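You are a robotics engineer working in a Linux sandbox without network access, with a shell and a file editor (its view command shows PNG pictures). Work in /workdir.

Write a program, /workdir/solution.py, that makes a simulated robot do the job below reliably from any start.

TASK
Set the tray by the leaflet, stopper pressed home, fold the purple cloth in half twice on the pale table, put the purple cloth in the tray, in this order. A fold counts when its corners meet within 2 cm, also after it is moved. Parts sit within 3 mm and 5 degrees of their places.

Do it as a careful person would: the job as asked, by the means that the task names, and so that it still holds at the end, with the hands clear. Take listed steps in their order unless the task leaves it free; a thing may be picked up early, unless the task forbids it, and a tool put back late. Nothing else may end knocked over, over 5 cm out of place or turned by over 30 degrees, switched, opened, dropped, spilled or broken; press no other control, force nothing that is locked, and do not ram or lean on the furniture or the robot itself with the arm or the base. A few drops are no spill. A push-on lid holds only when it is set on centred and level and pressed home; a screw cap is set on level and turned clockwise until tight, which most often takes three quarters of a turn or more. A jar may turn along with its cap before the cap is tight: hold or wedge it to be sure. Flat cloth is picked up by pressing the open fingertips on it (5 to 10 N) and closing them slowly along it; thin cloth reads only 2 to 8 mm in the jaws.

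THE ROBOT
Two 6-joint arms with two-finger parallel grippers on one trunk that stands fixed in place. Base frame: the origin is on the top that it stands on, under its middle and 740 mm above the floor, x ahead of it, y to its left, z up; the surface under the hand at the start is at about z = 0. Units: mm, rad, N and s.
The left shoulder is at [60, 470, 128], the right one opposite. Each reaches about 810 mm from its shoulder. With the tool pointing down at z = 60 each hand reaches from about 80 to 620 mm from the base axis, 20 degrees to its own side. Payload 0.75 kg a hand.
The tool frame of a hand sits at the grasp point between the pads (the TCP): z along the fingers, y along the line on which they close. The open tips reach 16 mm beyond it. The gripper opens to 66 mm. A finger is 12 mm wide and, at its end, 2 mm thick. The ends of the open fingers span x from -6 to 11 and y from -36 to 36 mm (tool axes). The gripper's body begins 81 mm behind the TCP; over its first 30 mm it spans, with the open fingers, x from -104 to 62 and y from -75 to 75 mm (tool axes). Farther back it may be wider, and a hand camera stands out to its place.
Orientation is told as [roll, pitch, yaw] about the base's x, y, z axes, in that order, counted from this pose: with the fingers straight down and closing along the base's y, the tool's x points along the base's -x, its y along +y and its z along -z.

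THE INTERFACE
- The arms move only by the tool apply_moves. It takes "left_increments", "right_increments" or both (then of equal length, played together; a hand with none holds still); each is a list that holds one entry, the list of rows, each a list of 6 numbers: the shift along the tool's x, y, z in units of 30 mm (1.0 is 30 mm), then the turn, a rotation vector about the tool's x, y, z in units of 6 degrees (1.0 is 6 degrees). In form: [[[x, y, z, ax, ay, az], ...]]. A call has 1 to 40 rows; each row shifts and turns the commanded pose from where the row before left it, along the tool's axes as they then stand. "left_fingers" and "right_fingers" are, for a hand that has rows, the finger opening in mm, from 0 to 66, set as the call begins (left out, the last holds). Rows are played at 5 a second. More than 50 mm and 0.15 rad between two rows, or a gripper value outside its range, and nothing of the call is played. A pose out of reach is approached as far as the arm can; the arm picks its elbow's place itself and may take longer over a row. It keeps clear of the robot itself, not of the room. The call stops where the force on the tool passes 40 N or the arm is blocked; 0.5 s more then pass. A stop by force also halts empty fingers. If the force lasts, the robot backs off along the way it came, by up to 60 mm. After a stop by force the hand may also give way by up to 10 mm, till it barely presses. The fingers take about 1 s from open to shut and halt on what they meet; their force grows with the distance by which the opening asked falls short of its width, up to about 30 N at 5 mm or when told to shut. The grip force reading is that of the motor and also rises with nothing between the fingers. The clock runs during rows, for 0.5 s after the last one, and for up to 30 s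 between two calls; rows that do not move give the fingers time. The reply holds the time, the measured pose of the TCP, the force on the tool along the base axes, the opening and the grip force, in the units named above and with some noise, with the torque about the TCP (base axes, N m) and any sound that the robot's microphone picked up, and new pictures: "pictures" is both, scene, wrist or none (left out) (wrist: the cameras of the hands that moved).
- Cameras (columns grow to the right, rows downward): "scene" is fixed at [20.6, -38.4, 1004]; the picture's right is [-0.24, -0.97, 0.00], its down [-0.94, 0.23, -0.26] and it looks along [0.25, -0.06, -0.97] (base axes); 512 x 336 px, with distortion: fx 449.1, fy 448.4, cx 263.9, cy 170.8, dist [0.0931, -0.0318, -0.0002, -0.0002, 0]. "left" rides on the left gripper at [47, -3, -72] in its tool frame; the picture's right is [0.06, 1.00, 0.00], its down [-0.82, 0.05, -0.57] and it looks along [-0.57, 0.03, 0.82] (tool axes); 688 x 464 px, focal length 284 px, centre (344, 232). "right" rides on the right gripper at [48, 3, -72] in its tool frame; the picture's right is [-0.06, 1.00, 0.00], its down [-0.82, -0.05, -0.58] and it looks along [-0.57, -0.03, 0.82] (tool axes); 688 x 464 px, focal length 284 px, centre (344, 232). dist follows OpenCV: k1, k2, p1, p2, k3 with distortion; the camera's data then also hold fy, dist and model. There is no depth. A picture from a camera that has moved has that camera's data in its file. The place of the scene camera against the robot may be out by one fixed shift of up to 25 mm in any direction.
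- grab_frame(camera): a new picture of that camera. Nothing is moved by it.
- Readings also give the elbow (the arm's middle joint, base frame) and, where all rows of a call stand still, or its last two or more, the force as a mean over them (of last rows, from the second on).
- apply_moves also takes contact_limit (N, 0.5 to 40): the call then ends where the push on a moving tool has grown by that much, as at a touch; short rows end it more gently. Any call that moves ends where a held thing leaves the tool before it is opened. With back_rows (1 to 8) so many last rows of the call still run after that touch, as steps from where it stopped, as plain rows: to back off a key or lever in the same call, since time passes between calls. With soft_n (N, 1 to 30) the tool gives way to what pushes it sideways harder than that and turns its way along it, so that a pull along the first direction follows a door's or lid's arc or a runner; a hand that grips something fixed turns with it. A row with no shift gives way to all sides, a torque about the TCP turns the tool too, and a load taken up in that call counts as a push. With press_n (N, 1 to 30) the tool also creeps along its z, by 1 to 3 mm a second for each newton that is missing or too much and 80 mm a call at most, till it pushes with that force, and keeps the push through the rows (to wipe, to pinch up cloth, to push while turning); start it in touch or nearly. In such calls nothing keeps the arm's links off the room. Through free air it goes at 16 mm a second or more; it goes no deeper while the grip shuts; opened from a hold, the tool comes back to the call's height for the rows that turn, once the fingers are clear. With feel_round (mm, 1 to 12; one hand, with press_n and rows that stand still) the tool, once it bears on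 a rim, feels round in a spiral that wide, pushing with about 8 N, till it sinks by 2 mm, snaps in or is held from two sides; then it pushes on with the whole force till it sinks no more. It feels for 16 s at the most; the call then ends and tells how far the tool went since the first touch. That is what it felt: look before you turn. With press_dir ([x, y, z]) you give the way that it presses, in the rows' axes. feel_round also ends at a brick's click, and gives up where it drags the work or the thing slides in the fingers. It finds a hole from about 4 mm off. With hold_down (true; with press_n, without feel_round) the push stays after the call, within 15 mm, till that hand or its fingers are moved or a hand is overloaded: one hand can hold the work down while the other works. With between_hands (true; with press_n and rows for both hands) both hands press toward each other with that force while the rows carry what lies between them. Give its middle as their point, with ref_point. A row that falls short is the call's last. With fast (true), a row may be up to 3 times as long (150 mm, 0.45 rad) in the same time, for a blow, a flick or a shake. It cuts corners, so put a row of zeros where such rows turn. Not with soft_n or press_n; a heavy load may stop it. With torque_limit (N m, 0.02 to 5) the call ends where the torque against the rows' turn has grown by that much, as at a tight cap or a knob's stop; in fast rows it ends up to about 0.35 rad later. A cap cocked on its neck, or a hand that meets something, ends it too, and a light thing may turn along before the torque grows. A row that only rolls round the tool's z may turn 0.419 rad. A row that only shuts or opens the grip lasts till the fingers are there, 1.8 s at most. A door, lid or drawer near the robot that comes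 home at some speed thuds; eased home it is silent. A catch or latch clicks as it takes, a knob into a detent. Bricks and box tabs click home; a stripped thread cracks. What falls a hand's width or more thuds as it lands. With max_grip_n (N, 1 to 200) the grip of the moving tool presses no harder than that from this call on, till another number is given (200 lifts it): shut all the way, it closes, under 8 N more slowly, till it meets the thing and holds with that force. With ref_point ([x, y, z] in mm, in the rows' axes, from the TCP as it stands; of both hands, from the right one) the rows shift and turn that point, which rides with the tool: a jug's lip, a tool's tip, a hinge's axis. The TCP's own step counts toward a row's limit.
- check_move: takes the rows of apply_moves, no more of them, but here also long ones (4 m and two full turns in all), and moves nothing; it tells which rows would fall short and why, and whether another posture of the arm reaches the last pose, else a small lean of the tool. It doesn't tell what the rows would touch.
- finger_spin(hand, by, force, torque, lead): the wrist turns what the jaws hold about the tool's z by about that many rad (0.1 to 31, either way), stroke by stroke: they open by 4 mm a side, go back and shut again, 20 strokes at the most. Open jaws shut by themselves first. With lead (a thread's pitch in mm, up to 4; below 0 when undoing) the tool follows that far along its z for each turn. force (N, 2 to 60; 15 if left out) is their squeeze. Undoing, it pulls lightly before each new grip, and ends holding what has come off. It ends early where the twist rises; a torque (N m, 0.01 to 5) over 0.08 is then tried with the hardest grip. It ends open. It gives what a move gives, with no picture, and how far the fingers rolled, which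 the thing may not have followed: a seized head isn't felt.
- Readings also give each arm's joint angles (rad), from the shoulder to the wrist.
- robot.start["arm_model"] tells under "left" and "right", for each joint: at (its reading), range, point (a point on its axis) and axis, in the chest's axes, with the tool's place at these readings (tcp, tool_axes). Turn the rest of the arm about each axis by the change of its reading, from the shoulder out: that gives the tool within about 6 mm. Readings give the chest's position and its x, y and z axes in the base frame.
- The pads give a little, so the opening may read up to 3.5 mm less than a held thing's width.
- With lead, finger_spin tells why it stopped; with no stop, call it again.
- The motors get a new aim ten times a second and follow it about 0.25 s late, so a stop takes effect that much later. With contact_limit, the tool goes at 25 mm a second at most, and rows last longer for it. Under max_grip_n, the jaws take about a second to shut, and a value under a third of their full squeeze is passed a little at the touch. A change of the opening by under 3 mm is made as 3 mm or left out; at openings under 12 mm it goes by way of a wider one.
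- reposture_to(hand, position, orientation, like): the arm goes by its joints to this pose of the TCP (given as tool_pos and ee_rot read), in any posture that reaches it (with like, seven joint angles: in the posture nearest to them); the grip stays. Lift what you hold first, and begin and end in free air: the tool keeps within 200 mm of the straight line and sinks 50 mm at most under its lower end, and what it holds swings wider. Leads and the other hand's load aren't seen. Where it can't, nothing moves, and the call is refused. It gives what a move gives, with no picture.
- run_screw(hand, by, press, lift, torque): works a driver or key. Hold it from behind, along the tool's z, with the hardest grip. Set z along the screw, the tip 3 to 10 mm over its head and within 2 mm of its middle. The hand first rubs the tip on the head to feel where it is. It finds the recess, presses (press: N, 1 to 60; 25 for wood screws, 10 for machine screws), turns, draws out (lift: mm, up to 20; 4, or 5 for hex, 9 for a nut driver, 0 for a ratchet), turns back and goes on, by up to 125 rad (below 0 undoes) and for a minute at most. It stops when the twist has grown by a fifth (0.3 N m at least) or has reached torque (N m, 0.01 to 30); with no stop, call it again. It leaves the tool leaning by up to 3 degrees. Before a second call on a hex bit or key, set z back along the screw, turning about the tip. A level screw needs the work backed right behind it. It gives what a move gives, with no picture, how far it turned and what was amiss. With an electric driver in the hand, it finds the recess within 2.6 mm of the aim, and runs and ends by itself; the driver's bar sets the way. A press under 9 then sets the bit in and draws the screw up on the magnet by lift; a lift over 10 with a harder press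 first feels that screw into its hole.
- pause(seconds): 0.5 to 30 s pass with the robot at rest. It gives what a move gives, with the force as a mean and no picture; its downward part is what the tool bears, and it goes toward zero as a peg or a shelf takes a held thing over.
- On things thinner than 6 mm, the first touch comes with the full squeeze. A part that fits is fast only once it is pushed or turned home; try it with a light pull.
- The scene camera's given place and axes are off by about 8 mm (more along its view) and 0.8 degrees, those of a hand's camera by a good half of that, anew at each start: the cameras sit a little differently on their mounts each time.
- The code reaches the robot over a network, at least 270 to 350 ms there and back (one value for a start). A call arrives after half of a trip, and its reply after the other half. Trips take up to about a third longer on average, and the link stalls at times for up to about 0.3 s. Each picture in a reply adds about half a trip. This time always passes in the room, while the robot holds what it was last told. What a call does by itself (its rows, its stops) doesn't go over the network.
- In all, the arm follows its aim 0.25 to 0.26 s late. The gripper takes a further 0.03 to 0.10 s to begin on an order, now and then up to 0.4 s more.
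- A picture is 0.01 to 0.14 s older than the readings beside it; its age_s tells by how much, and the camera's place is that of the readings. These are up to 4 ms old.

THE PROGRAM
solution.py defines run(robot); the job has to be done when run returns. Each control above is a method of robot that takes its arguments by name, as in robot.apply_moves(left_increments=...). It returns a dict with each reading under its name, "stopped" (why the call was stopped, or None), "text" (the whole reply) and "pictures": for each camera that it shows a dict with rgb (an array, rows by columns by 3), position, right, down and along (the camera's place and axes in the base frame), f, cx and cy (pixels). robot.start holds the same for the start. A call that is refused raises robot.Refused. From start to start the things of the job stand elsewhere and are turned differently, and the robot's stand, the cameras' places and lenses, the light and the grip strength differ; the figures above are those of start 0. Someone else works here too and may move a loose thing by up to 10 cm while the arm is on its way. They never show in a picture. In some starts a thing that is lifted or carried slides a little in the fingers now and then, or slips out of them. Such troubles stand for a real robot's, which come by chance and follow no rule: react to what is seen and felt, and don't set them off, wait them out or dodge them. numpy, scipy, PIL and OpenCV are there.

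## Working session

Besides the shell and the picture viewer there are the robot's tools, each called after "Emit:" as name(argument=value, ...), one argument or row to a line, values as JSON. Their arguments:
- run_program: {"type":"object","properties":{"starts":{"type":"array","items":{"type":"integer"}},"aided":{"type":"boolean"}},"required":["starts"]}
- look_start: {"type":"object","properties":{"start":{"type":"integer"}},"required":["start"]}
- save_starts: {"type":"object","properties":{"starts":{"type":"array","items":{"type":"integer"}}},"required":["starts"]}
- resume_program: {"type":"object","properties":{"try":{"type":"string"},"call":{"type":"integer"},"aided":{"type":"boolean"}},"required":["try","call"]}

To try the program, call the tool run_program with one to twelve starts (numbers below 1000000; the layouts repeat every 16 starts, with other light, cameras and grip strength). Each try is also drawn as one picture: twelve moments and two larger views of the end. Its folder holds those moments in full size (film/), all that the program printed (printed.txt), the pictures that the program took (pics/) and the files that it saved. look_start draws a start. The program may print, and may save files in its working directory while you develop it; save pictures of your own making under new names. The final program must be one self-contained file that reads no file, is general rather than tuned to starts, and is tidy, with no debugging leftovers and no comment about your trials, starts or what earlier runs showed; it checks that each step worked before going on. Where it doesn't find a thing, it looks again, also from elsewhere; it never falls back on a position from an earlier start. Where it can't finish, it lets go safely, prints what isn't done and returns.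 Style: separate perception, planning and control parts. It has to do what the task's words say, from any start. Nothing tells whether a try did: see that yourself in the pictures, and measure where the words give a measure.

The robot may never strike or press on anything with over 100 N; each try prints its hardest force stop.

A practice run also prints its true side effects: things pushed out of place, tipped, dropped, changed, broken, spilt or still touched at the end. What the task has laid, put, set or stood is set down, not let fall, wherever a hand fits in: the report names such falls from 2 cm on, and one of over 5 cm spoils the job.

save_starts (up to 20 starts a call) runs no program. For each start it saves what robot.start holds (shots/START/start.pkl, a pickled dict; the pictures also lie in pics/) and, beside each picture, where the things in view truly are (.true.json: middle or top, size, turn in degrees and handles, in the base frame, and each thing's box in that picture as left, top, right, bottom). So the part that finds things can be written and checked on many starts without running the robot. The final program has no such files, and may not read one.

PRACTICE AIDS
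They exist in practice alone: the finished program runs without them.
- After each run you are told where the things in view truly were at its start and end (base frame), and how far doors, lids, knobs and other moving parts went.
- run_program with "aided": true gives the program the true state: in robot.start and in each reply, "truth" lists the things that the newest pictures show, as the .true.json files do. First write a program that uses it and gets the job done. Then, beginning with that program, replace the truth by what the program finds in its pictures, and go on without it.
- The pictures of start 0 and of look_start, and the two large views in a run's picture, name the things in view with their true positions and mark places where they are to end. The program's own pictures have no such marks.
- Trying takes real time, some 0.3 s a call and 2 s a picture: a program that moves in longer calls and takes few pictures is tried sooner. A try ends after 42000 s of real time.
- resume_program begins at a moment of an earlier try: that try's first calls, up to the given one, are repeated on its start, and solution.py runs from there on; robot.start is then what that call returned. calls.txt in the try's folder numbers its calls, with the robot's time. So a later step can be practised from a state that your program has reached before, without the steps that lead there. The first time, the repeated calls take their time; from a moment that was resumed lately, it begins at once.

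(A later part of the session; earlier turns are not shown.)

Emit:
resume_program(
  try="090_start147",
  call=335,
  aided=true,
)

```text
start 147: the program ran to its end; ended at 921 s after 22 calls; force stops 0; side effects: none; picture: runs/093_start147/film.png
truly, at the start (base frame, mm): compress tray middle [347.0, -368.0, 11.0], turned -87.0 degrees; teal flask middle [365.0, 183.0, 44.0], turned 147.0 degrees; dipping bowl middle [443.0, 32.0, 21.0], turned 80.0 degrees; cork stopper middle [338.0, 238.0, 21.0], turned -93.0 degrees; purple cloth middle [350.0, 4.0, 19.0], its own corners [[378.0, 50.0, 1.0], [365.0, -74.0, 1.0], [311.0, 62.0, 22.0], [327.0, 128.0, 2.0]], 23% lying open; pale table top [335.0, -60.0, 0.0], turned -90.0 degrees; tray top [344.0, -323.0, 8.0], turned -87.0 degrees; small board middle [328.0, 239.0, 10.0], turned -93.0 degrees; leaflet middle [616.0, -51.0, 133.0], turned -92.0 degrees; yellow t-shirt middle [323.0, 445.0, 35.0], its own corners (two of the hem, then the upper outer ends) [[262.0, 443.0, 2.0], [320.0, 448.0, 1.0], [357.0, 352.0, 1.0], [280.0, 516.0, 1.0]], the middle of its top edge [407.0, 431.0, 2.0], 19% lying open
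truly, at the end (base frame, mm): compress tray middle [347.0, -368.0, 11.0], turned -87.0 degrees; teal flask middle [405.0, -467.0, 44.0], turned 87.0 degrees; dipping bowl middle [308.0, -472.0, 29.0], turned 7.0 degrees; cork stopper middle [405.0, -467.0, 81.0], turned 164.0 degrees; purple cloth middle [273.0, 38.0, 2.0], its own corners [[129.0, -24.0, 18.0], [126.0, -27.0, 1.0], [419.0, -32.0, 2.0], [417.0, -24.0, 16.0]], 50% lying open; pale table top [335.0, -60.0, 0.0], turned -90.0 degrees; tray top [344.0, -323.0, 8.0], turned -87.0 degrees; leaflet middle [616.0, -51.0, 133.0], turned -92.0 degrees; small board middle [327.0, 240.0, 10.0], turned -93.0 degrees
EXC Setback('the hands would meet') ['state:3110', 'job:3128', 'iron:3118', 'travel:2019', 'move:1891', '_keep_apart:1845']
```

```bash
cd /workdir; for d in runs/093*; do echo $d; grep -E " (VARIANT|overview|sheet|HEIGHT|iron|down|NOTE|\[stop\]) " $d/log.txt | cut -c1-150; done
```

```text
runs/093_start147
2 t=858 overview cloth (398 -150 1) (187 -130 13) (214 162 1) (410 130 2) open 0.8 top 31
21 t=914 overview cloth (129 -24 18) (126 -27 1) (419 -32 2) (417 -24 16) open 0.5 top 18
21 t=914 sheet 1 [273 37] [9.0 0.0] -1.15 0.931 [-1.7 1.3 4.4 3.8] [1.3 3.0 2.7 1.7] TRUE pairs 16 18 max 293
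```

```bash
cd /workdir && wc -l src/* && cat make.py && cat build.sh && cat src/85_dev.py
```

```text
   178 src/10_geometry.py
   299 src/20_calibration.py
   392 src/25_parts_seeing.py
   267 src/30_cloth_seeing.py
   275 src/40_planning.py
   283 src/45_cloth_planning.py
   243 src/60_control.py
   140 src/65_crew.py
   350 src/70_tray_work.py
   588 src/75_cloth_work.py
    74 src/85_dev.py
    18 src/86_common.py
    39 src/90_main.py
  3146 total
"""usage: make.py light|final"""
import sys, glob, re, py_compile
final = sys.argv[1] == "final"
files = [f for f in sorted(glob.glob('/workdir/src/*.py')) if not (final and '/8' in f[12:])]
text = "".join(open(f).read().rstrip("\n") + "\n\n\n" for f in files)
out = []
for line in text.split("\n"):
    if line.rstrip().endswith("#D"):
        if final: continue
        line = re.sub(r'keep\(self\.rig\.look\([^)]*\), "\w+"\)', 'pass', line)
        line = re.sub(r'; rest > 1 and scene\(.*\)', '', line)
    out.append(line)
text = re.sub(r"\n{4,}", "\n\n\n", "\n".join(out)).rstrip("\n") + "\n"
if not final: text += open('/workdir/dev/wrap.py').read()
open('/workdir/solution.py', 'w').write(text); py_compile.compile('/workdir/solution.py', doraise=True)
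print(len(text.split("\n")), "lines")
#!/bin/sh
# usage: build.sh dev/main.py  (dev build)
cd /workdir; cat src/[0-8]*.py "$1" dev/wrap.py > solution.py; python3 -m py_compile solution.py
import pickle, os, time, sys
DEV = dict(until=1550, again=1050, force=1, n=0, views=[], log=[])
def keep(view, tag=""):
    DEV["n"] += 1
    name = f"d{DEV['n']:03d}_{tag}_{view.hand}"
    cv2.imwrite(name + ".png", view.rgb[:, :, ::-1])
    d = {k: getattr(view, k) for k in ("hand", "f", "centre", "q", "opening", "cast")}; d["camera"] = (view.camera.p, view.camera.R); d["tool"] = (view.tool.p, view.tool.R)
    d["name"] = name; d["truth"] = DEV.get("truth"); d["clock"] = DEV.get("clock")
    DEV["views"].append(d)
    pickle.dump(DEV["views"], open("views.pkl", "wb"))
    return view
class Spy:
    def __init__(s, robot): s.r = robot; s.start = robot.start; s.Refused = robot.Refused; s.note(robot.start); s.n = 0
    def note(s, r):
        if r.get("truth"): DEV["truth"] = {**(DEV.get("truth") or {}), **{t["name"]: t for t in r["truth"]}}
        if "clock" in r: DEV["clock"] = r["clock"]
    def __getattr__(s, k):
        f = getattr(s.r, k)
        def g(*a, **kw):
            r = f(*a, **kw); s.note(r); DEV["log"].append((k, kw, {a_: b for a_, b in r.items() if a_ not in ("pictures", "text")})); s.n += 1; DEV["calls"] = s.n
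            if r.get("stopped") or "out of reach" in r["text"]: say("  [stop]", r.get("stopped"), [l for l in r["text"].split("\n") if "out of reach" in l])
            for l in r["text"].split("\n"):
                if "sound" in l or "heard" in l: say("  [snd]", l)
            return r
        return g
np.set_printoptions(precision=1, suppress=True, linewidth=200)
def fmt(x):
    if isinstance(x, (tuple, list)): return "(" + " ".join(map(fmt, x)) + ")"
    if isinstance(x, (float, np.floating)): return f"{x:.3g}"
    if isinstance(x, np.ndarray): return "[" + " ".join(f"{v:.1f}" if abs(v) < 30 else f"{v:.0f}" for v in x.ravel()) + "]"
    return str(x)
def say(*a):
    open("log.txt", "a").write(f"{DEV.get('calls')} t={DEV.get('clock') or 0:.0f} " + " ".join(map(fmt, a)) + "\n")
    if DEV.get("echo"): print(" ".join(map(fmt, a)))


def dump(): pickle.dump(DEV["log"], open("log.pkl", "wb"))
def save_cal(rig, name): pickle.dump({h: (a.offsets, a.mount.p, a.mount.R, a.nominal_mount.p, a.nominal_mount.R) for h, a in rig.arms.items()}, open(name, "wb"))
def load_cal(rig, name):
    for h, (o, p, R, p0, R0) in pickle.load(open(name, "rb")).items(): rig.arms[h].offsets, rig.arms[h].mount = o, Pose(p, R)
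def scene(rig, tag=""):
    DEV["n"] += 1
    cv2.imwrite(f"d{DEV['n']:03d}_{tag}_scene.png", rig.robot.grab_frame(camera="scene")["pictures"]["scene"]["rgb"][:, :, ::-1])
def corners(): return np.array(DEV["truth"]["purple cloth"]["own_corners"])
def spread():
    t = (DEV.get("truth") or {}).get("purple cloth")
    if not t: return ""
    c = corners(); d = sorted(dist(c[i], c[j]) for i in range(4) for j in range(i))
    return "TRUE pairs %.0f %.0f max %.0f" % (d[0], d[1], d[-1])
def cl():
    t = (DEV.get("truth") or {}).get("purple cloth")
    return t and "cloth " + " ".join("(%d %d %d)" % tuple(c) for c in t['own_corners']) + f" open {t['lies_open']} top {t['top_z']:.0f}"


def resumed(robot, cal):
    real = robot.start
    robot.start = pickle.load(open("/workdir/shots/0/start.pkl", "rb"))
    rig = Rig(robot); load_cal(rig, f"/workdir/runs/{cal}/cal.pkl")
    rig.reply = real if "left_tool_pos" in real else robot.pause(seconds=0.5)
    for a in rig.arms.values(): a.read(rig.reply); a.rebase(None, None); a.goal = a.pose
    return rig
NAMES = {"flask": "teal flask", "stopper": "cork stopper", "bowl": "dipping bowl"}
def show(p):
    if p is None: return "None"
    t = (DEV.get("truth") or {}).get(NAMES.get(p.shape.name))
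    return f"{p.shape.name} {fmt(p.centre)} tilt {np.degrees(p.tilt):.0f} sup {p.support:.2f}" + (f" | err {fmt(p.centre - t['centre'])} {t['tilt']}" if t else "")
def room_state(crew):
    r = crew.room
    return dict(leaflet=(r.leaflet.foot, r.leaflet.slant), tray=(r.tray.size, r.tray.centre, r.tray.yaw), board=(r.board.size, r.board.centre, r.board.yaw), shirt=r.shirt.tree.data, parts={s.name: (p.centre, p.axis, p.support) for s, p in r.parts.items()})
def resumed_crew(robot, run):
    crew = Crew.__new__(Crew); crew.rig = resumed(robot, run); crew.arms = crew.rig.arms; d = pickle.load(open(f"/workdir/runs/{run}/room.pkl", "rb"))
    shirt = Heap.__new__(Heap); shirt.tree = cKDTree(d["shirt"])
    crew.room = Room(Leaflet(*d["leaflet"]), Slab(*d["tray"]), Slab(*d["board"]), shirt, None, {s: Part(s, *d["parts"][s.name]) for s in [*SEATS, *RINGS]})
    return crew
```

```bash
cd /workdir && cat src/75_cloth_work.py
```

```text
# =============================================================================
# Control: the cloth
# =============================================================================

PATIENCE = 6000.0   # the time after which the cloth is not spread anew


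class Rumpled(Setback):
    """The cloth has to be spread anew. Its argument is the view that shows this."""


@dataclass
class Hold:
    """A hand's pinch on the cloth."""
    axes: np.ndarray    # of the hand when it pinched
    body: float         # heading from the pinch into the cloth at that time
    span: float         # the opening for letting go

    def axes_for(self, body, lean=0.0):
        """The hand's axes at which the cloth leaves the pinch toward a heading, leaning back from it."""
        return tilting(body, -lean) @ turn((body - self.body) * UP) @ self.axes


class ClothWork:
    """Spreads the cloth, folds it twice and lays it in the tray."""

    def __init__(self, crew):
        self.crew, self.rig, self.arms, self.room = crew, crew.rig, crew.arms, crew.room
        self.holds = {}
        self.misses = 0     # tries in a row that have not got hold of the heap
        self.laid = 1       # whether the cloth has last been laid ahead (1) or back (-1)

    @property
    def centre(self):
        return work_centre(self.room)

    @property
    def leniency(self):
        """How much untidiness is put up with. It grows as the time runs out."""
        return float(ramp(self.rig.reply["clock"], 0, PATIENCE))

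    # ---- looking -------------------------------------------------------------

    def overview(self):
        """The cloth from above, from four places over the work area."""
        views, (x, y) = [], self.centre
        self.rise(HANDS)
        for ahead in (-70, 60):
            self.rig.move({hand: Pose(np.array([x + ahead, y + 150 * side, 245]),
                                      hand_axes(-side * np.pi / 2, 0.08)) for hand, side in SIDE.items()},
                          fingers=dict.fromkeys(HANDS, FULL_OPEN), rest=2, pictures="wrist")
            views += [self.rig.picture(hand) for hand in HANDS]
        [keep(v, "over") for v in views]; show_top(TopView(views), "Tover"); say("overview", cl())  #D
        return TopView(views)

    def wide_view(self):
        """The cloth wherever it lies."""
        self.crew.park(*HANDS)
        return TopView(self.crew.look_round(SURVEY))

    def close_view(self, hand, xy, yaw, height=120):
        """The cloth round a place, from one hand."""
        pose = leaning(self.room, self.arms[hand], at(xy - 25 * along(yaw), height), hand_axes(yaw))
        return TopView([self.crew.look(hand, pose, opening=FULL_OPEN)], self.room.level(xy) + 1.5)

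    def tray_view(self):
        """The cloth in the tray, looking along each of its four edges from straight above."""
        box, views = self.room.compartment, []
        for quarter, aside in ((0, 70), (0, -70), (1, 80), (1, -80)):
            yaw = wrap(box.yaw, np.pi / 2) + quarter * np.pi / 2
            xy = box.centre - 30 * along(yaw) + aside * along(yaw + np.pi / 2)
            stand = leaning(self.room, self.arms["right"], at(xy, 170), hand_axes(yaw))
            views.append(self.crew.look("right", stand, opening=FULL_OPEN))
        return TopView(views, TRAY_FLOOR + 2.5, True)

    # ---- handling ------------------------------------------------------------

    def rise(self, hands, level=110):
        low = {hand: raised(self.arms[hand], self.arms[hand].pose, level) for hand in hands
               if self.arms[hand].pose.p[2] < level - 10}
        if low:
            self.rig.move(low)

    def touch_down(self, poses, span):
        """Presses open finger tips on the cloth. Returns the poses that are then commanded."""
        def lifted(heights):
            return {hand: pose.shifted(heights[hand] * UP) for hand, pose in poses.items()}

        self.rig.move({hand: route(self.room, self.arms[hand], pose, hand_points(span))
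                       for hand, pose in lifted(dict.fromkeys(poses, 60)).items()},
                      fingers=dict.fromkeys(poses, span))
        self.rig.move(lifted(dict.fromkeys(poses, 25)))
        self.rig.settle(lifted(dict.fromkeys(poses, 25)), 1.0, 2)
        depths = dict.fromkeys(poses, -1.5)
        for _ in range(5):
            pressed = lifted(depths)
            self.rig.move(pressed, step=10, touching=True)
            lags = {hand: self.arms[hand].pose.p[2] - pressed[hand].p[2] for hand in poses}
            light = [hand for hand in poses
                     if lags[hand] < 2 or lags[hand] < 5.5 and self.arms[hand].force[2] < 6]
            if not light:
                break
            for hand in light:
                depths[hand] -= np.clip(3.2 - lags[hand], 1.5, 5.0)
        return pressed

    def lift_off(self, poses):
        """Lifts shut fingers just clear of the table. Returns the hands that hold cloth."""
        for _ in range(3):
            if not self.rig.move({hand: pose.shifted(10 * UP) for hand, pose in poses.items()}, step=8,
                                 rest=4, fingers=dict.fromkeys(poses, 0), touching=True):
                break
        for hand in poses:
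            self.arms[hand].rebase(None, None)
        return [hand for hand in poses if self.arms[hand].opening > 1.0]

    def pinch(self, poses, span):
        """Pinches the cloth up with one hand or both. Returns the hands that hold it."""
        self.touch_down(poses, span)
        t0 = DEV["clock"]; down = [(self.arms[h].tips - poses[h].apply(TIPS), self.arms[h].force[2]) for h in poses]  #D
        self.rig.fingers(dict.fromkeys(poses, 0), rows=2)
        first = [self.arms[h].opening for h in poses]  #D
        holding = self.lift_off(poses)
        say("pinch", list(poses), span, down, DEV["clock"] - t0, first, [self.arms[h].opening for h in poses])  #D
        return holding

    def make_way(self, holder, xy):
        """Leans a hand that holds the cloth back from a place at which the other hand is to work."""
        arm = self.arms[holder]
        lean = 1.3 * crowding(dist(arm.tips[:2], xy))
        if lean and holder in self.holds:
            axes = tilting(heading(arm.tips[:2] - xy), lean) @ hand_axes(arm.pose.yaw)
            self.rig.move({holder: leaning(self.room, arm, arm.tips, axes)})

    def take(self, hand, grip):
        """Looks closely and pinches the cloth; a tip is pinched across the line that halves it."""
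        arm, body, prefer = self.arms[hand], grip.body, None if grip.at_tip else grip.body
        self.make_way(OTHER[hand], grip.spot)
        for span in (40, 44, 50, 56):
            yaw = pinch_pose(self.room, arm, grip.spot, body, prefer)[1]
            top = self.close_view(hand, grip.xy + 25 * grip.at_tip * along(body), yaw)
            if grip.at_tip:
                grip = Grip(top.tip(-along(body), grip.xy), body)
            spot = top.pinch_spot(grip.spot, body, span, 5 if grip.at_tip else 7)
            xy = grip.xy; show_top(top, "aim", [spot], box=(max(0, int(xy[0]) - 90), max(0, int(xy[0]) - 90) + 180, int(xy[1]) - 90, int(xy[1]) + 90))  #D
            if finger_room(self.room, spot, body, span) < 10:
                break
            pose, prefer = pinch_pose(self.room, arm, spot, body, yaw)
            self.make_way(OTHER[hand], spot)
            if self.pinch({hand: pose}, span):
                self.holds[hand] = Hold(hand_axes(prefer), body, span)
                return
        raise Setback("the cloth cannot be pinched up")

    def carry(self, paths, bodies, step=20, rest=1, tilts=None, lean=0.0):
        """Moves the pinches through points; the cloth is to leave them toward the given headings."""
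        poses = {}
        for hand, points in paths.items():
            axes = [self.holds[hand].axes_for(body, lean) for body in np.broadcast_to(bodies[hand], len(points))]
            poses[hand] = [leaning(self.room, self.arms[hand], point, tilt @ upright)
                           for point, upright, tilt in zip(points, axes, tilts or itertools.repeat(np.eye(3)))]
        self.rig.move(poses, step=step, rest=rest)
        say("holding", [(h, self.arms[h].opening, self.arms[h].grip) for h in paths])  #D
        if any(self.arms[hand].opening < 1.0 for hand in paths):
            raise Setback("the cloth has slipped out of the fingers")

    def drape(self, folds, width, way=1):
        """Lifts the crease that the hands hold `width` apart, lays the cloth down by it and lets go."""
        left, right = (self.arms[hand].tips[:2] for hand in HANDS)
        plan, self.laid = plan_drape(self.room, folds, way), way
        lifts, lays = plan.stations((left + right) / 2, heading(left - right))
        for stations, step, rest in ((lifts, 20, 5), (lays, 15, 1)):
            self.carry({hand: [station.tips(side, width) for station in stations]
                        for hand, side in SIDE.items()},
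                       {hand: [station.across + np.pi * (side > 0) for station in stations]
                        for hand, side in SIDE.items()},
                       step, rest, [station.tilt for station in stations], 0.0 if folds else crowding(width))
            say("hung" if rest > 1 else "laid", folds, way, self.arms["left"].tips, cl()); rest > 1 and scene(self.rig, "hung")  #D
        if plan.tilt:
            self.release(HANDS, False)
        else:
            self.stroke_down(HANDS, plan.way)

    def stroke_down(self, hands, way, length=30):
        """Lets go of a crease that has been laid, and strokes it flat toward a heading."""
        arms = {hand: self.arms[hand] for hand in hands}
        self.rig.fingers({hand: max(arm.opening + 9, 12) for hand, arm in arms.items()}, rows=2)
        self.rig.move({hand: leaning(self.room, arm, arm.tips + at(length * along(way), 6), arm.pose.R)
                       for hand, arm in arms.items()}, step=10, touching=True)
        self.draw_back(hands, dict.fromkeys(hands, 22))

    def draw_back(self, hands, fingers=None):
        for hand in hands:
            del self.holds[hand]
        self.rig.move({hand: raised(self.arms[hand], backed_off(self.arms[hand].pose, 70), 0)
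                       for hand in hands}, step=20, fingers=fingers)

    def release(self, hands, press=True):
        """Lets go and draws back; with `press`, the tips open along the table."""
        if press:
            self.rig.move({hand: tips_at(at(self.arms[hand].tips, 0.0), self.arms[hand].pose.R)
                           for hand in hands}, step=8, touching=True)
        self.rig.fingers({hand: self.holds[hand].span for hand in hands}, rows=2)
        self.draw_back(hands)

    def lay_aside(self):
        """After a setback: lowers what the hands still hold over the work area, and lets go."""
        (x, y), self.holds = self.centre, {}
        holding = [hand for hand, arm in self.arms.items() if arm.shut and 0.6 < arm.opening < 14]
        try:
            if len(holding) == 1 and self.arms[holding[0]].tips[2] > 40:
                hand, arm = holding[0], self.arms[holding[0]]
                self.crew.park(OTHER[hand])
                axes, end = hand_axes(arm.pose.yaw), (x, y + 70 * SIDE[hand])
                points = at(arm.tips, max(arm.tips[2], 300)), at(end, 300), at(end, 50)
                self.rig.move({hand: [leaning(self.room, arm, point, axes) for point in points]}, step=20)
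        except Setback:
            pass
        self.crew.put_everything_down()

    def move_off(self, part):
        """Lifts the heap off a part, or just away if the part is unknown, and lowers it elsewhere."""
        room, heap = self.room, self.room.cloth
        if not len(heap.base):
            raise Setback("the cloth cannot be seen")
        near = heap.base.mean(0) if part is None else part.centre[:2]
        spots = heap.base[(heap.distance(at_level(heap.base, 28)) < 2)
                          & (room.clearance(at_level(heap.base, 30)) > 28)]
        xy = min(spots if len(spots) else heap.base, key=lambda spot: dist(spot, near))
        hand = "left" if xy[1] > -10 else "right"
        self.crew.park(OTHER[hand])
        line = heading(near - xy)
        try:
            pose, yaw = pinch_pose(room, self.arms[hand], xy, line)
        except Setback:
            line = self.arms[hand].bearing(xy)
            pose, yaw = pinch_pose(room, self.arms[hand], xy, line)
        if not (self.pinch({hand: pose}, 40) or self.pinch({hand: pose}, 50)):
            raise Setback("the cloth cannot be pinched up")
        self.holds[hand] = Hold(hand_axes(yaw), line, 44)
        places, gaps = room.free_spots((250, 400), (-140, 80), cloth=False)
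        gaps = np.minimum(gaps, np.linalg.norm(places - near, axis=1) - 30)
        place = places[np.argmax(np.minimum(gaps, 130) + 0.15 * places[:, 0])]
        self.carry({hand: [at(xy, 160), at(xy, 340), at(place, 370)]}, {hand: line}, 20, 3)
        self.carry({hand: [at(place, 200), at(place, 55)]}, {hand: line})
        self.release([hand], False)

    # ---- spreading -----------------------------------------------------------

    def stretch_out(self, hand, hang=375):
        """Lays the cloth out in a line by one pinch. Returns a view, its far tip and its length."""
        side, (x, y), arm = SIDE[hand], self.centre, self.arms[hand]
        body = {hand: -side * np.pi / 2}
        start, end = np.array([x - 30, y - side * 110]), np.array([x - 30, y + side * (hang - 75)])
        self.crew.park(OTHER[hand])
        lift = 300 if self.room.tray.aside(arm.tips) < -10 and arm.tips[2] < 35 else 120
        self.carry({hand: [at(arm.tips, lift), at((x - 30, y), hang + 45)]}, body, 30, 4)
        self.carry({hand: laying_path(start, end, hang, 50)}, body, 25)
        stand = np.array([x - 30, y + side * min(10, hang - 290)])
        top = self.close_view(OTHER[hand], stand, side * np.pi / 2, 200)
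        tip = top.far_tip(arm.tips[:2], body[hand])
        length = dist(tip, arm.tips[:2]) + 0.5 * arm.tips[2]
        show_top(top, "Tline", [tip]); say("line", hand, length, cl())  #D
        if side * tip[1] > 55 and length < min(hang - 60, 290):
            return self.stretch_out(hand, max(length + 30, 200))
        return top, tip, length

    def change_over(self, holder, grip):
        """One hand lets go, and the other takes the cloth if it can. Returns the hand that holds it then."""
        taker = holder if grip_merit(self.room, self.arms[OTHER[holder]], grip) is None else OTHER[holder]
        self.release([holder], False)
        self.crew.park(OTHER[taker])
        self.take(taker, grip)
        return taker

    def lay_diagonal(self, hand, ahead):
        """Lays the cloth that is held near two opposite corners down ahead (1) or back (-1).

        Frees one hand. Returns a view and the tip that the cloth trails, a corner between those two.
        """
        other, side, (x, y) = OTHER[hand], SIDE[hand], self.centre
        width = dist(self.arms[hand].tips, self.arms[other].tips)
< truncated lines 283-304 >
...f.holds[other].body = corner.hem(way)[1]
        top, tip = self.lay_diagonal(hand, np.cos(way))
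        second = corner_grip(top, tip, SIDE[hand] * np.pi / 2)
        reach = dist(top.corner(tip).point, self.arms[other].tips[:2])
        show_top(top, "Tpair", [second.xy]); say("pair", reach, "sm"[int(way > 1)] + "ht"[first.at_tip] + "ht"[second.at_tip] + "x="[int(top.is_striped_along(second.body, tip, 80))] * (not second.at_tip), cl())  #D
        if second.at_tip or not (215 < reach < 315 and top.is_striped_along(second.body, tip, 80)):
            return self.change_over(other, Grip(tip, top.inward(tip, 60)))
        self.take(hand, second)
        sure = reach > 245 and not first.at_tip
        self.drape(0, min(CLOTH - 26, np.inf if sure else dist(self.arms[hand].tips, self.arms[other].tips)))
        return None

    def spread(self, top):
        """Goes hand over hand until the cloth lies in a long line, and opens it out from there."""
        grips = first_grips(self.room, self.arms, top)
        if not grips:
            raise Setback("the cloth lies where the fingers cannot take it")
        hand, grip = grips[self.misses % len(grips)]
        self.misses += 1
        show_top(top, "Tfirst", [grip.xy]); say("SPREAD", self.misses, hand, grip.xy, grip.at_tip, len(grips), cl())  #D
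        self.crew.park(OTHER[hand])
        self.take(hand, grip)
        enough = 305
        for _ in range(10):
            top, tip, length = self.stretch_out(hand)
            self.misses = 0
            if length < enough:
                hand, enough = self.change_over(hand, Grip(tip, top.inward(tip, 60))), max(enough - 35, 235)
            else:
                hand, enough = self.open_out(hand, top, tip), 270
            if not hand:
                return
        raise Setback("no two corners of the cloth can be found")

    # ---- smoothing -----------------------------------------------------------

    def stroke_out(self, hand, corner, gap):
        """Opens a corner that is turned over: one finger pins the cloth, the other sweeps outward."""
        arm = self.arms[hand]
        (span, first), *steps = stroking_poses(self.room, arm, corner, gap).items()
        push = self.touch_down({hand: first}, span)[hand].p - first.p
        for opening, pose in steps:
            self.rig.move({hand: pose.shifted(push)}, fingers={hand: opening}, touching=True)
        self.rig.move({hand: backed_off(arm.pose, 30)}, step=15, touching=True)
        arm.rebase(None, None)
        say("stroked", cl())  #D

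    def bend_back(self, hand, corner, tip):
        """Takes the curl out of a corner whose tip stands up."""
        arm = self.arms[hand]
        grip, *path = bending_poses(self.room, arm, corner, tip)
        self.crew.travel(hand, grip.shifted(30 * UP), opening=36)
        self.rig.settle({hand: grip.shifted(30 * UP)}, 1.0, 2)
        self.rig.move({hand: grip}, step=10, touching=True)
        self.rig.fingers({hand: 0}, rows=2)
        self.rig.fingers({hand: 0}, rows=2)
        say("grabbed", arm.opening, arm.tips - grip.apply(TIPS)); keep(self.rig.look(hand), "ear")  #D
        if arm.opening > 0.5:
            self.rig.move({hand: path[:2]}, step=10, rest=2, touching=True)
            keep(self.rig.look(hand), "ear")  #D
            self.rig.move({hand: path[2:]}, step=10, touching=True)
        self.rig.fingers({hand: 12}, rows=2)
        self.rig.move({hand: backed_off(arm.pose, 60)}, step=15, touching=True)
        arm.rebase(None, None)
        say("bent", true_tip(corner))  #D

    def straighten(self, hand, corner, gap):
        """Flattens a corner that falls short by `gap`, provided that it is curled upward."""
        self.crew.park(OTHER[hand])
        if gap > 28:
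            self.stroke_out(hand, corner, gap)
        if gap > 14:
            self.stroke_out(hand, corner, min(gap, 24))
        yaw = pinch_pose(self.room, self.arms[hand], corner.point, corner.bisector + np.pi / 2)[1]
        stands = [at(corner.point + inward * along(corner.bisector) + 20 * along(yaw), 45) for inward in (118, 52)]
        tip = standing_tip([self.crew.look(hand, leaning(self.room, self.arms[hand], stand, hand_axes(yaw)),
                                           opening=FULL_OPEN) for stand in stands], corner)
        if tip is not None:
            self.bend_back(hand, corner, tip)

    def open_view(self):
        """An overview of the cloth lying open. It folds well only if the first fold runs along the stripes."""
        top = self.overview()
        if not (top.opened and top.is_striped_along(np.pi / 2, top.opened.centre, 150)
                and top.bluntness(self.laid) < 45):
            raise Rumpled(top)
        return top

    def straightened_view(self):
        """An overview of the open cloth, after its free corners have been flattened as far as they can be."""
        top = self.open_view()
        if top.bluntness(self.laid) < EAR:
            return top
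        for hand, corner in top.free_corners(self.laid).items():
            if top.gap(corner.point) >= EAR:
                with suppress(Setback):
                    self.straighten(hand, corner, top.gap(corner.point))
        return self.open_view()

    def smooth(self):
        """Turns the open cloth over until its free hem and the one on its flap have both been seen clean.

        A hem with a corner that is curled under is next laid the other way, which turns it up.
        """
        flap_is_clean = flap_is_curled = False
        for turns in range(14):
            if DEV["clock"] > DEV["until"] + 200: raise Unfinished("time")  #D
            top = self.straightened_view()
            curled = self.laid > 0 and top.bluntness(1) > EAR + 1 + turns / 3
            clean = self.laid > 0 and not curled and top.hems_are_straight(1)
            if clean and flap_is_clean and top.opened.size[0] > CLOTH - FLAP - 13:
                return top
            if turns > 3 and not (top.hems_are_straight(self.laid) or curled or self.laid < 0):
                raise Rumpled(top)
            if self.fold(top, top.opened, 0, -1 if flap_is_curled else 1):
                flap_is_clean, flap_is_curled = clean, curled
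        raise Rumpled(self.overview())

    # ---- folding and stowing -------------------------------------------------

    def still_there(self, top, poses):
        """Brings the hands over their poses and looks whether the cloth lies as it did."""
        self.rig.move({hand: pose.shifted(60 * UP) for hand, pose in poses.items()}, pictures="wrist")
        [keep(self.rig.picture(hand), "hover") for hand in poses]  #D
        return TopView([self.rig.picture(hand) for hand in poses]).agrees_with(top)

    def take_crease(self, poses, bodies):
        """Pinches a single layer with both hands."""
        holding = self.pinch(poses, 44)
        if len(holding) < 2:
            holding += self.pinch({hand: pose for hand, pose in poses.items() if hand not in holding}, 48)
        self.holds = {hand: Hold(hand_axes(poses[hand].yaw), bodies[hand], 44) for hand in holding}

    def take_ridge(self, poses, bodies):
        """Takes two layers with both hands.

        Only where the layers are joined does a pinch get both. Lifted there, they rise into a
        ridge. The other hand runs its fingers down this, to sharpen it, and clamps its foot.
        """
        first = closed_side(self.room)
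        second = OTHER[first]
        if not (self.pinch({first: poses[first]}, 50) or self.pinch({first: poses[first]}, 50)):
            return
        self.holds[first] = Hold(poses[first].R, bodies[first], 14)
        ridge = sloping(poses, first)
        crest = ridge[first].apply(TIPS) - ridge[second].apply(TIPS)
        run = crest - NEAREST * unit(crest)
        self.rig.move({first: ridge[first], second: ridge[second].shifted(40 * UP)}, step=10)
        for height, opening, share in ((5, 56, 1), (8, 30, 1), (11, 12, 1), (16, 12, 0), (18, 0, 0)):
            lifted = {first: ridge[first].shifted(1.12 * height * UP),
                      second: ridge[second].shifted(height * UP + share * run)}
            self.rig.move(lifted, step=10 if opening > 50 else 2, fingers={second: opening}, touching=True)
            keep(self.rig.look(second), "tent"); say("tent", self.arms[first].opening, self.arms[second].opening, cl())  #D
        self.rig.fingers({second: 0}, rows=2)
        if self.arms[second].opening > 1.0:
            self.holds[second] = Hold(poses[second].R, bodies[second], 14)
        keep(self.rig.look(first), "two")  #D

    def fold(self, top, sheet, folds, way=1):
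        """Lays the cloth anew so that it has so many folds; with none, ahead (way 1) or back (-1).

        Returns False if it has been left lying, because it was moved or a pinch has failed.
        """
        ends = crease_ends(self.room, top, sheet, folds, self.laid)
        poses = crease_poses(self.room, self.arms, ends)
        for hand, pose in poses.items():
            self.crew.travel(hand, pose.shifted((0, SIDE[hand] * 110, 90)), opening=FULL_OPEN)
        if self.still_there(top, poses):
            take = self.take_crease if folds < 2 else self.take_ridge
            take(poses, {hand: heading(ends[OTHER[hand]] - ends[hand]) for hand in HANDS})
        taken = len(self.holds) == 2
        if taken:
            self.drape(folds, dist(*ends.values()) - 2, way)
        elif self.holds:
            self.release(list(self.holds))
        self.rig.move({hand: raised(arm, arm.pose.shifted((0, SIDE[hand] * 100, 0)), 130)
                       for hand, arm in self.arms.items()})
        return taken

    def scoop(self, poses, outward):
        """Clamps all layers of a fold: the inner finger stays put and the outer one sweeps the edge up."""
        arm, lead, ((span, first), *steps, (_, last)) = self.arms["right"], 0.0, poses.items()
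        push, out = self.touch_down({"right": first}, span)["right"].p - first.p, at(along(outward), 0)
        for opening, pose in steps:
            self.rig.move({"right": pose.shifted(push - lead * out)}, fingers={"right": opening}, touching=True)
            lead = np.clip(lead + 0.7 * (arm.tips - pose.apply(TIPS)) @ out, -4, 6)
            say("step", arm.opening, arm.tips - pose.apply(TIPS), arm.force)  #D
        self.rig.move({"right": last.shifted(push - lead * out)}, fingers={"right": 0}, touching=True, rest=4)
        self.rig.fingers({"right": 0}, rows=2)
        self.lift_off({"right": arm.pose})
        keep(self.rig.look("right"), "scoop"); say("scooped", arm.opening, spread(), cl())  #D

    def stow(self, top, sheet, depth, roll):
        """Carries the packet by its last fold into the tray. Returns False if it is still on the table."""
        arm, outward = self.arms["right"], sheet.yaw - np.pi * (self.laid < 0)
        edge = top.edge(sheet.centre, along(outward))
        pose, yaw = pinch_pose(self.room, arm, edge, outward + np.pi / 2, outward + np.pi / 2, roll)
        self.crew.park("left")
        self.crew.travel("right", pose.shifted(70 * UP), opening=FULL_OPEN)
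        if not self.still_there(top, {"right": pose}):
            return False
        self.scoop(scoop_poses(pose.R, edge, outward, depth, roll), outward)
        self.holds["right"] = Hold(hand_axes(yaw), outward + np.pi, 14)
        if not 1.5 < arm.opening < 5.6:
            self.stroke_down(["right"], outward)
            return False
        path, ways = stowing_path(self.room, arm.tips[:2], outward)
        self.carry({"right": path}, {"right": ways + np.pi}, 14)
        keep(self.rig.look("right"), "scoop"); say("over", spread(), cl())  #D
        self.stroke_down(["right"], ways[-1], 24)
        return True

    def is_stowed(self):
        """Whether the cloth lies within the compartment, with the outline of a good double fold."""
        top = self.tray_view()
        show_top(top, "Ttray", box=(40, 560, -520, 230)); say("tray", cl())  #D
        return bool(top.folded(2, 0.2 + self.leniency)) and self.room.compartment.aside(top.outline).max() < 3

    def corner_height(self, sheet, way):
        """How high that corner stands which is uppermost when the second fold is laid ahead (1) or back (-1)."""
        hand, outward = closed_side(self.room), sheet.yaw + np.pi * (way > 0)
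        corner = sheet.point(-way * sheet.size[0] / 2, -SIDE[hand] * sheet.size[1] / 2)
        stand = leaning(self.room, self.arms[hand], at(corner - 215 * along(outward), 32), hand_axes(outward))
        self.crew.park(OTHER[hand])
        height = height_by_shadow(self.crew.look(hand, stand, opening=FULL_OPEN), corner, outward)
        say("HEIGHT", height, way, cl())  #D
        self.crew.park(hand)
        return height

    def flatter_way(self, sheet):
        """The way to lay the second fold so that no corner stands up on top of it."""
        if DEV.pop("force", 0): return -1  #D
        ahead = self.corner_height(sheet, 1)
        return -1 if ahead > 7.5 and self.corner_height(sheet, -1) < ahead - 1 else 1

    def first_fold(self):
        """Folds the open cloth in half. Returns a view of the result."""
        for _ in range(3):
            top = self.smooth()
            if self.fold(top, top.opened, 1):
                break
        return self.overview()

    def fold_and_stow(self, before_stowing):
        """Folds the open cloth twice and lays it in the tray, looking at it after each step."""
        top, folds, scoops = self.first_fold(), 1, list(SCOOPS)
        for _ in range(7):
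            sheet = top.folded(folds, 1.1 + self.leniency / 2)
            if not sheet or not scoops:
                break
            if folds == 1:
                folds += self.fold(top, sheet, 2, self.flatter_way(sheet))
            elif self.corner_height(sheet, self.laid) > 11 + 8 * self.leniency:
                break
            else:
                before_stowing()
                if self.stow(top, sheet, *scoops.pop(0)):
                    if self.is_stowed():
                        return
                    raise Setback("the cloth does not lie well in the tray")
            top = self.overview()
        raise Rumpled(top)

    def do(self, before_stowing):
        """Starts afresh from spreading until the folded cloth is seen in the tray."""
        top = None
        while self.leniency < 1:
            if DEV["clock"] > DEV["until"]: break  #D
            self.room.cloth = None
            try:
                if not top:
                    self.lay_aside()
                self.spread(top or self.wide_view())
                self.fold_and_stow(before_stowing)
                say("DONE", spread())  #D
                if DEV["clock"] < DEV["again"]: top = None; continue  #D
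                return
            except Rumpled as rumpled:
                top = rumpled.args[0]
            except Setback:
                say("SETBACK", sys.exc_info()[1])  #D
                top = None
        raise Unfinished("the cloth is not folded twice and in the tray")
```

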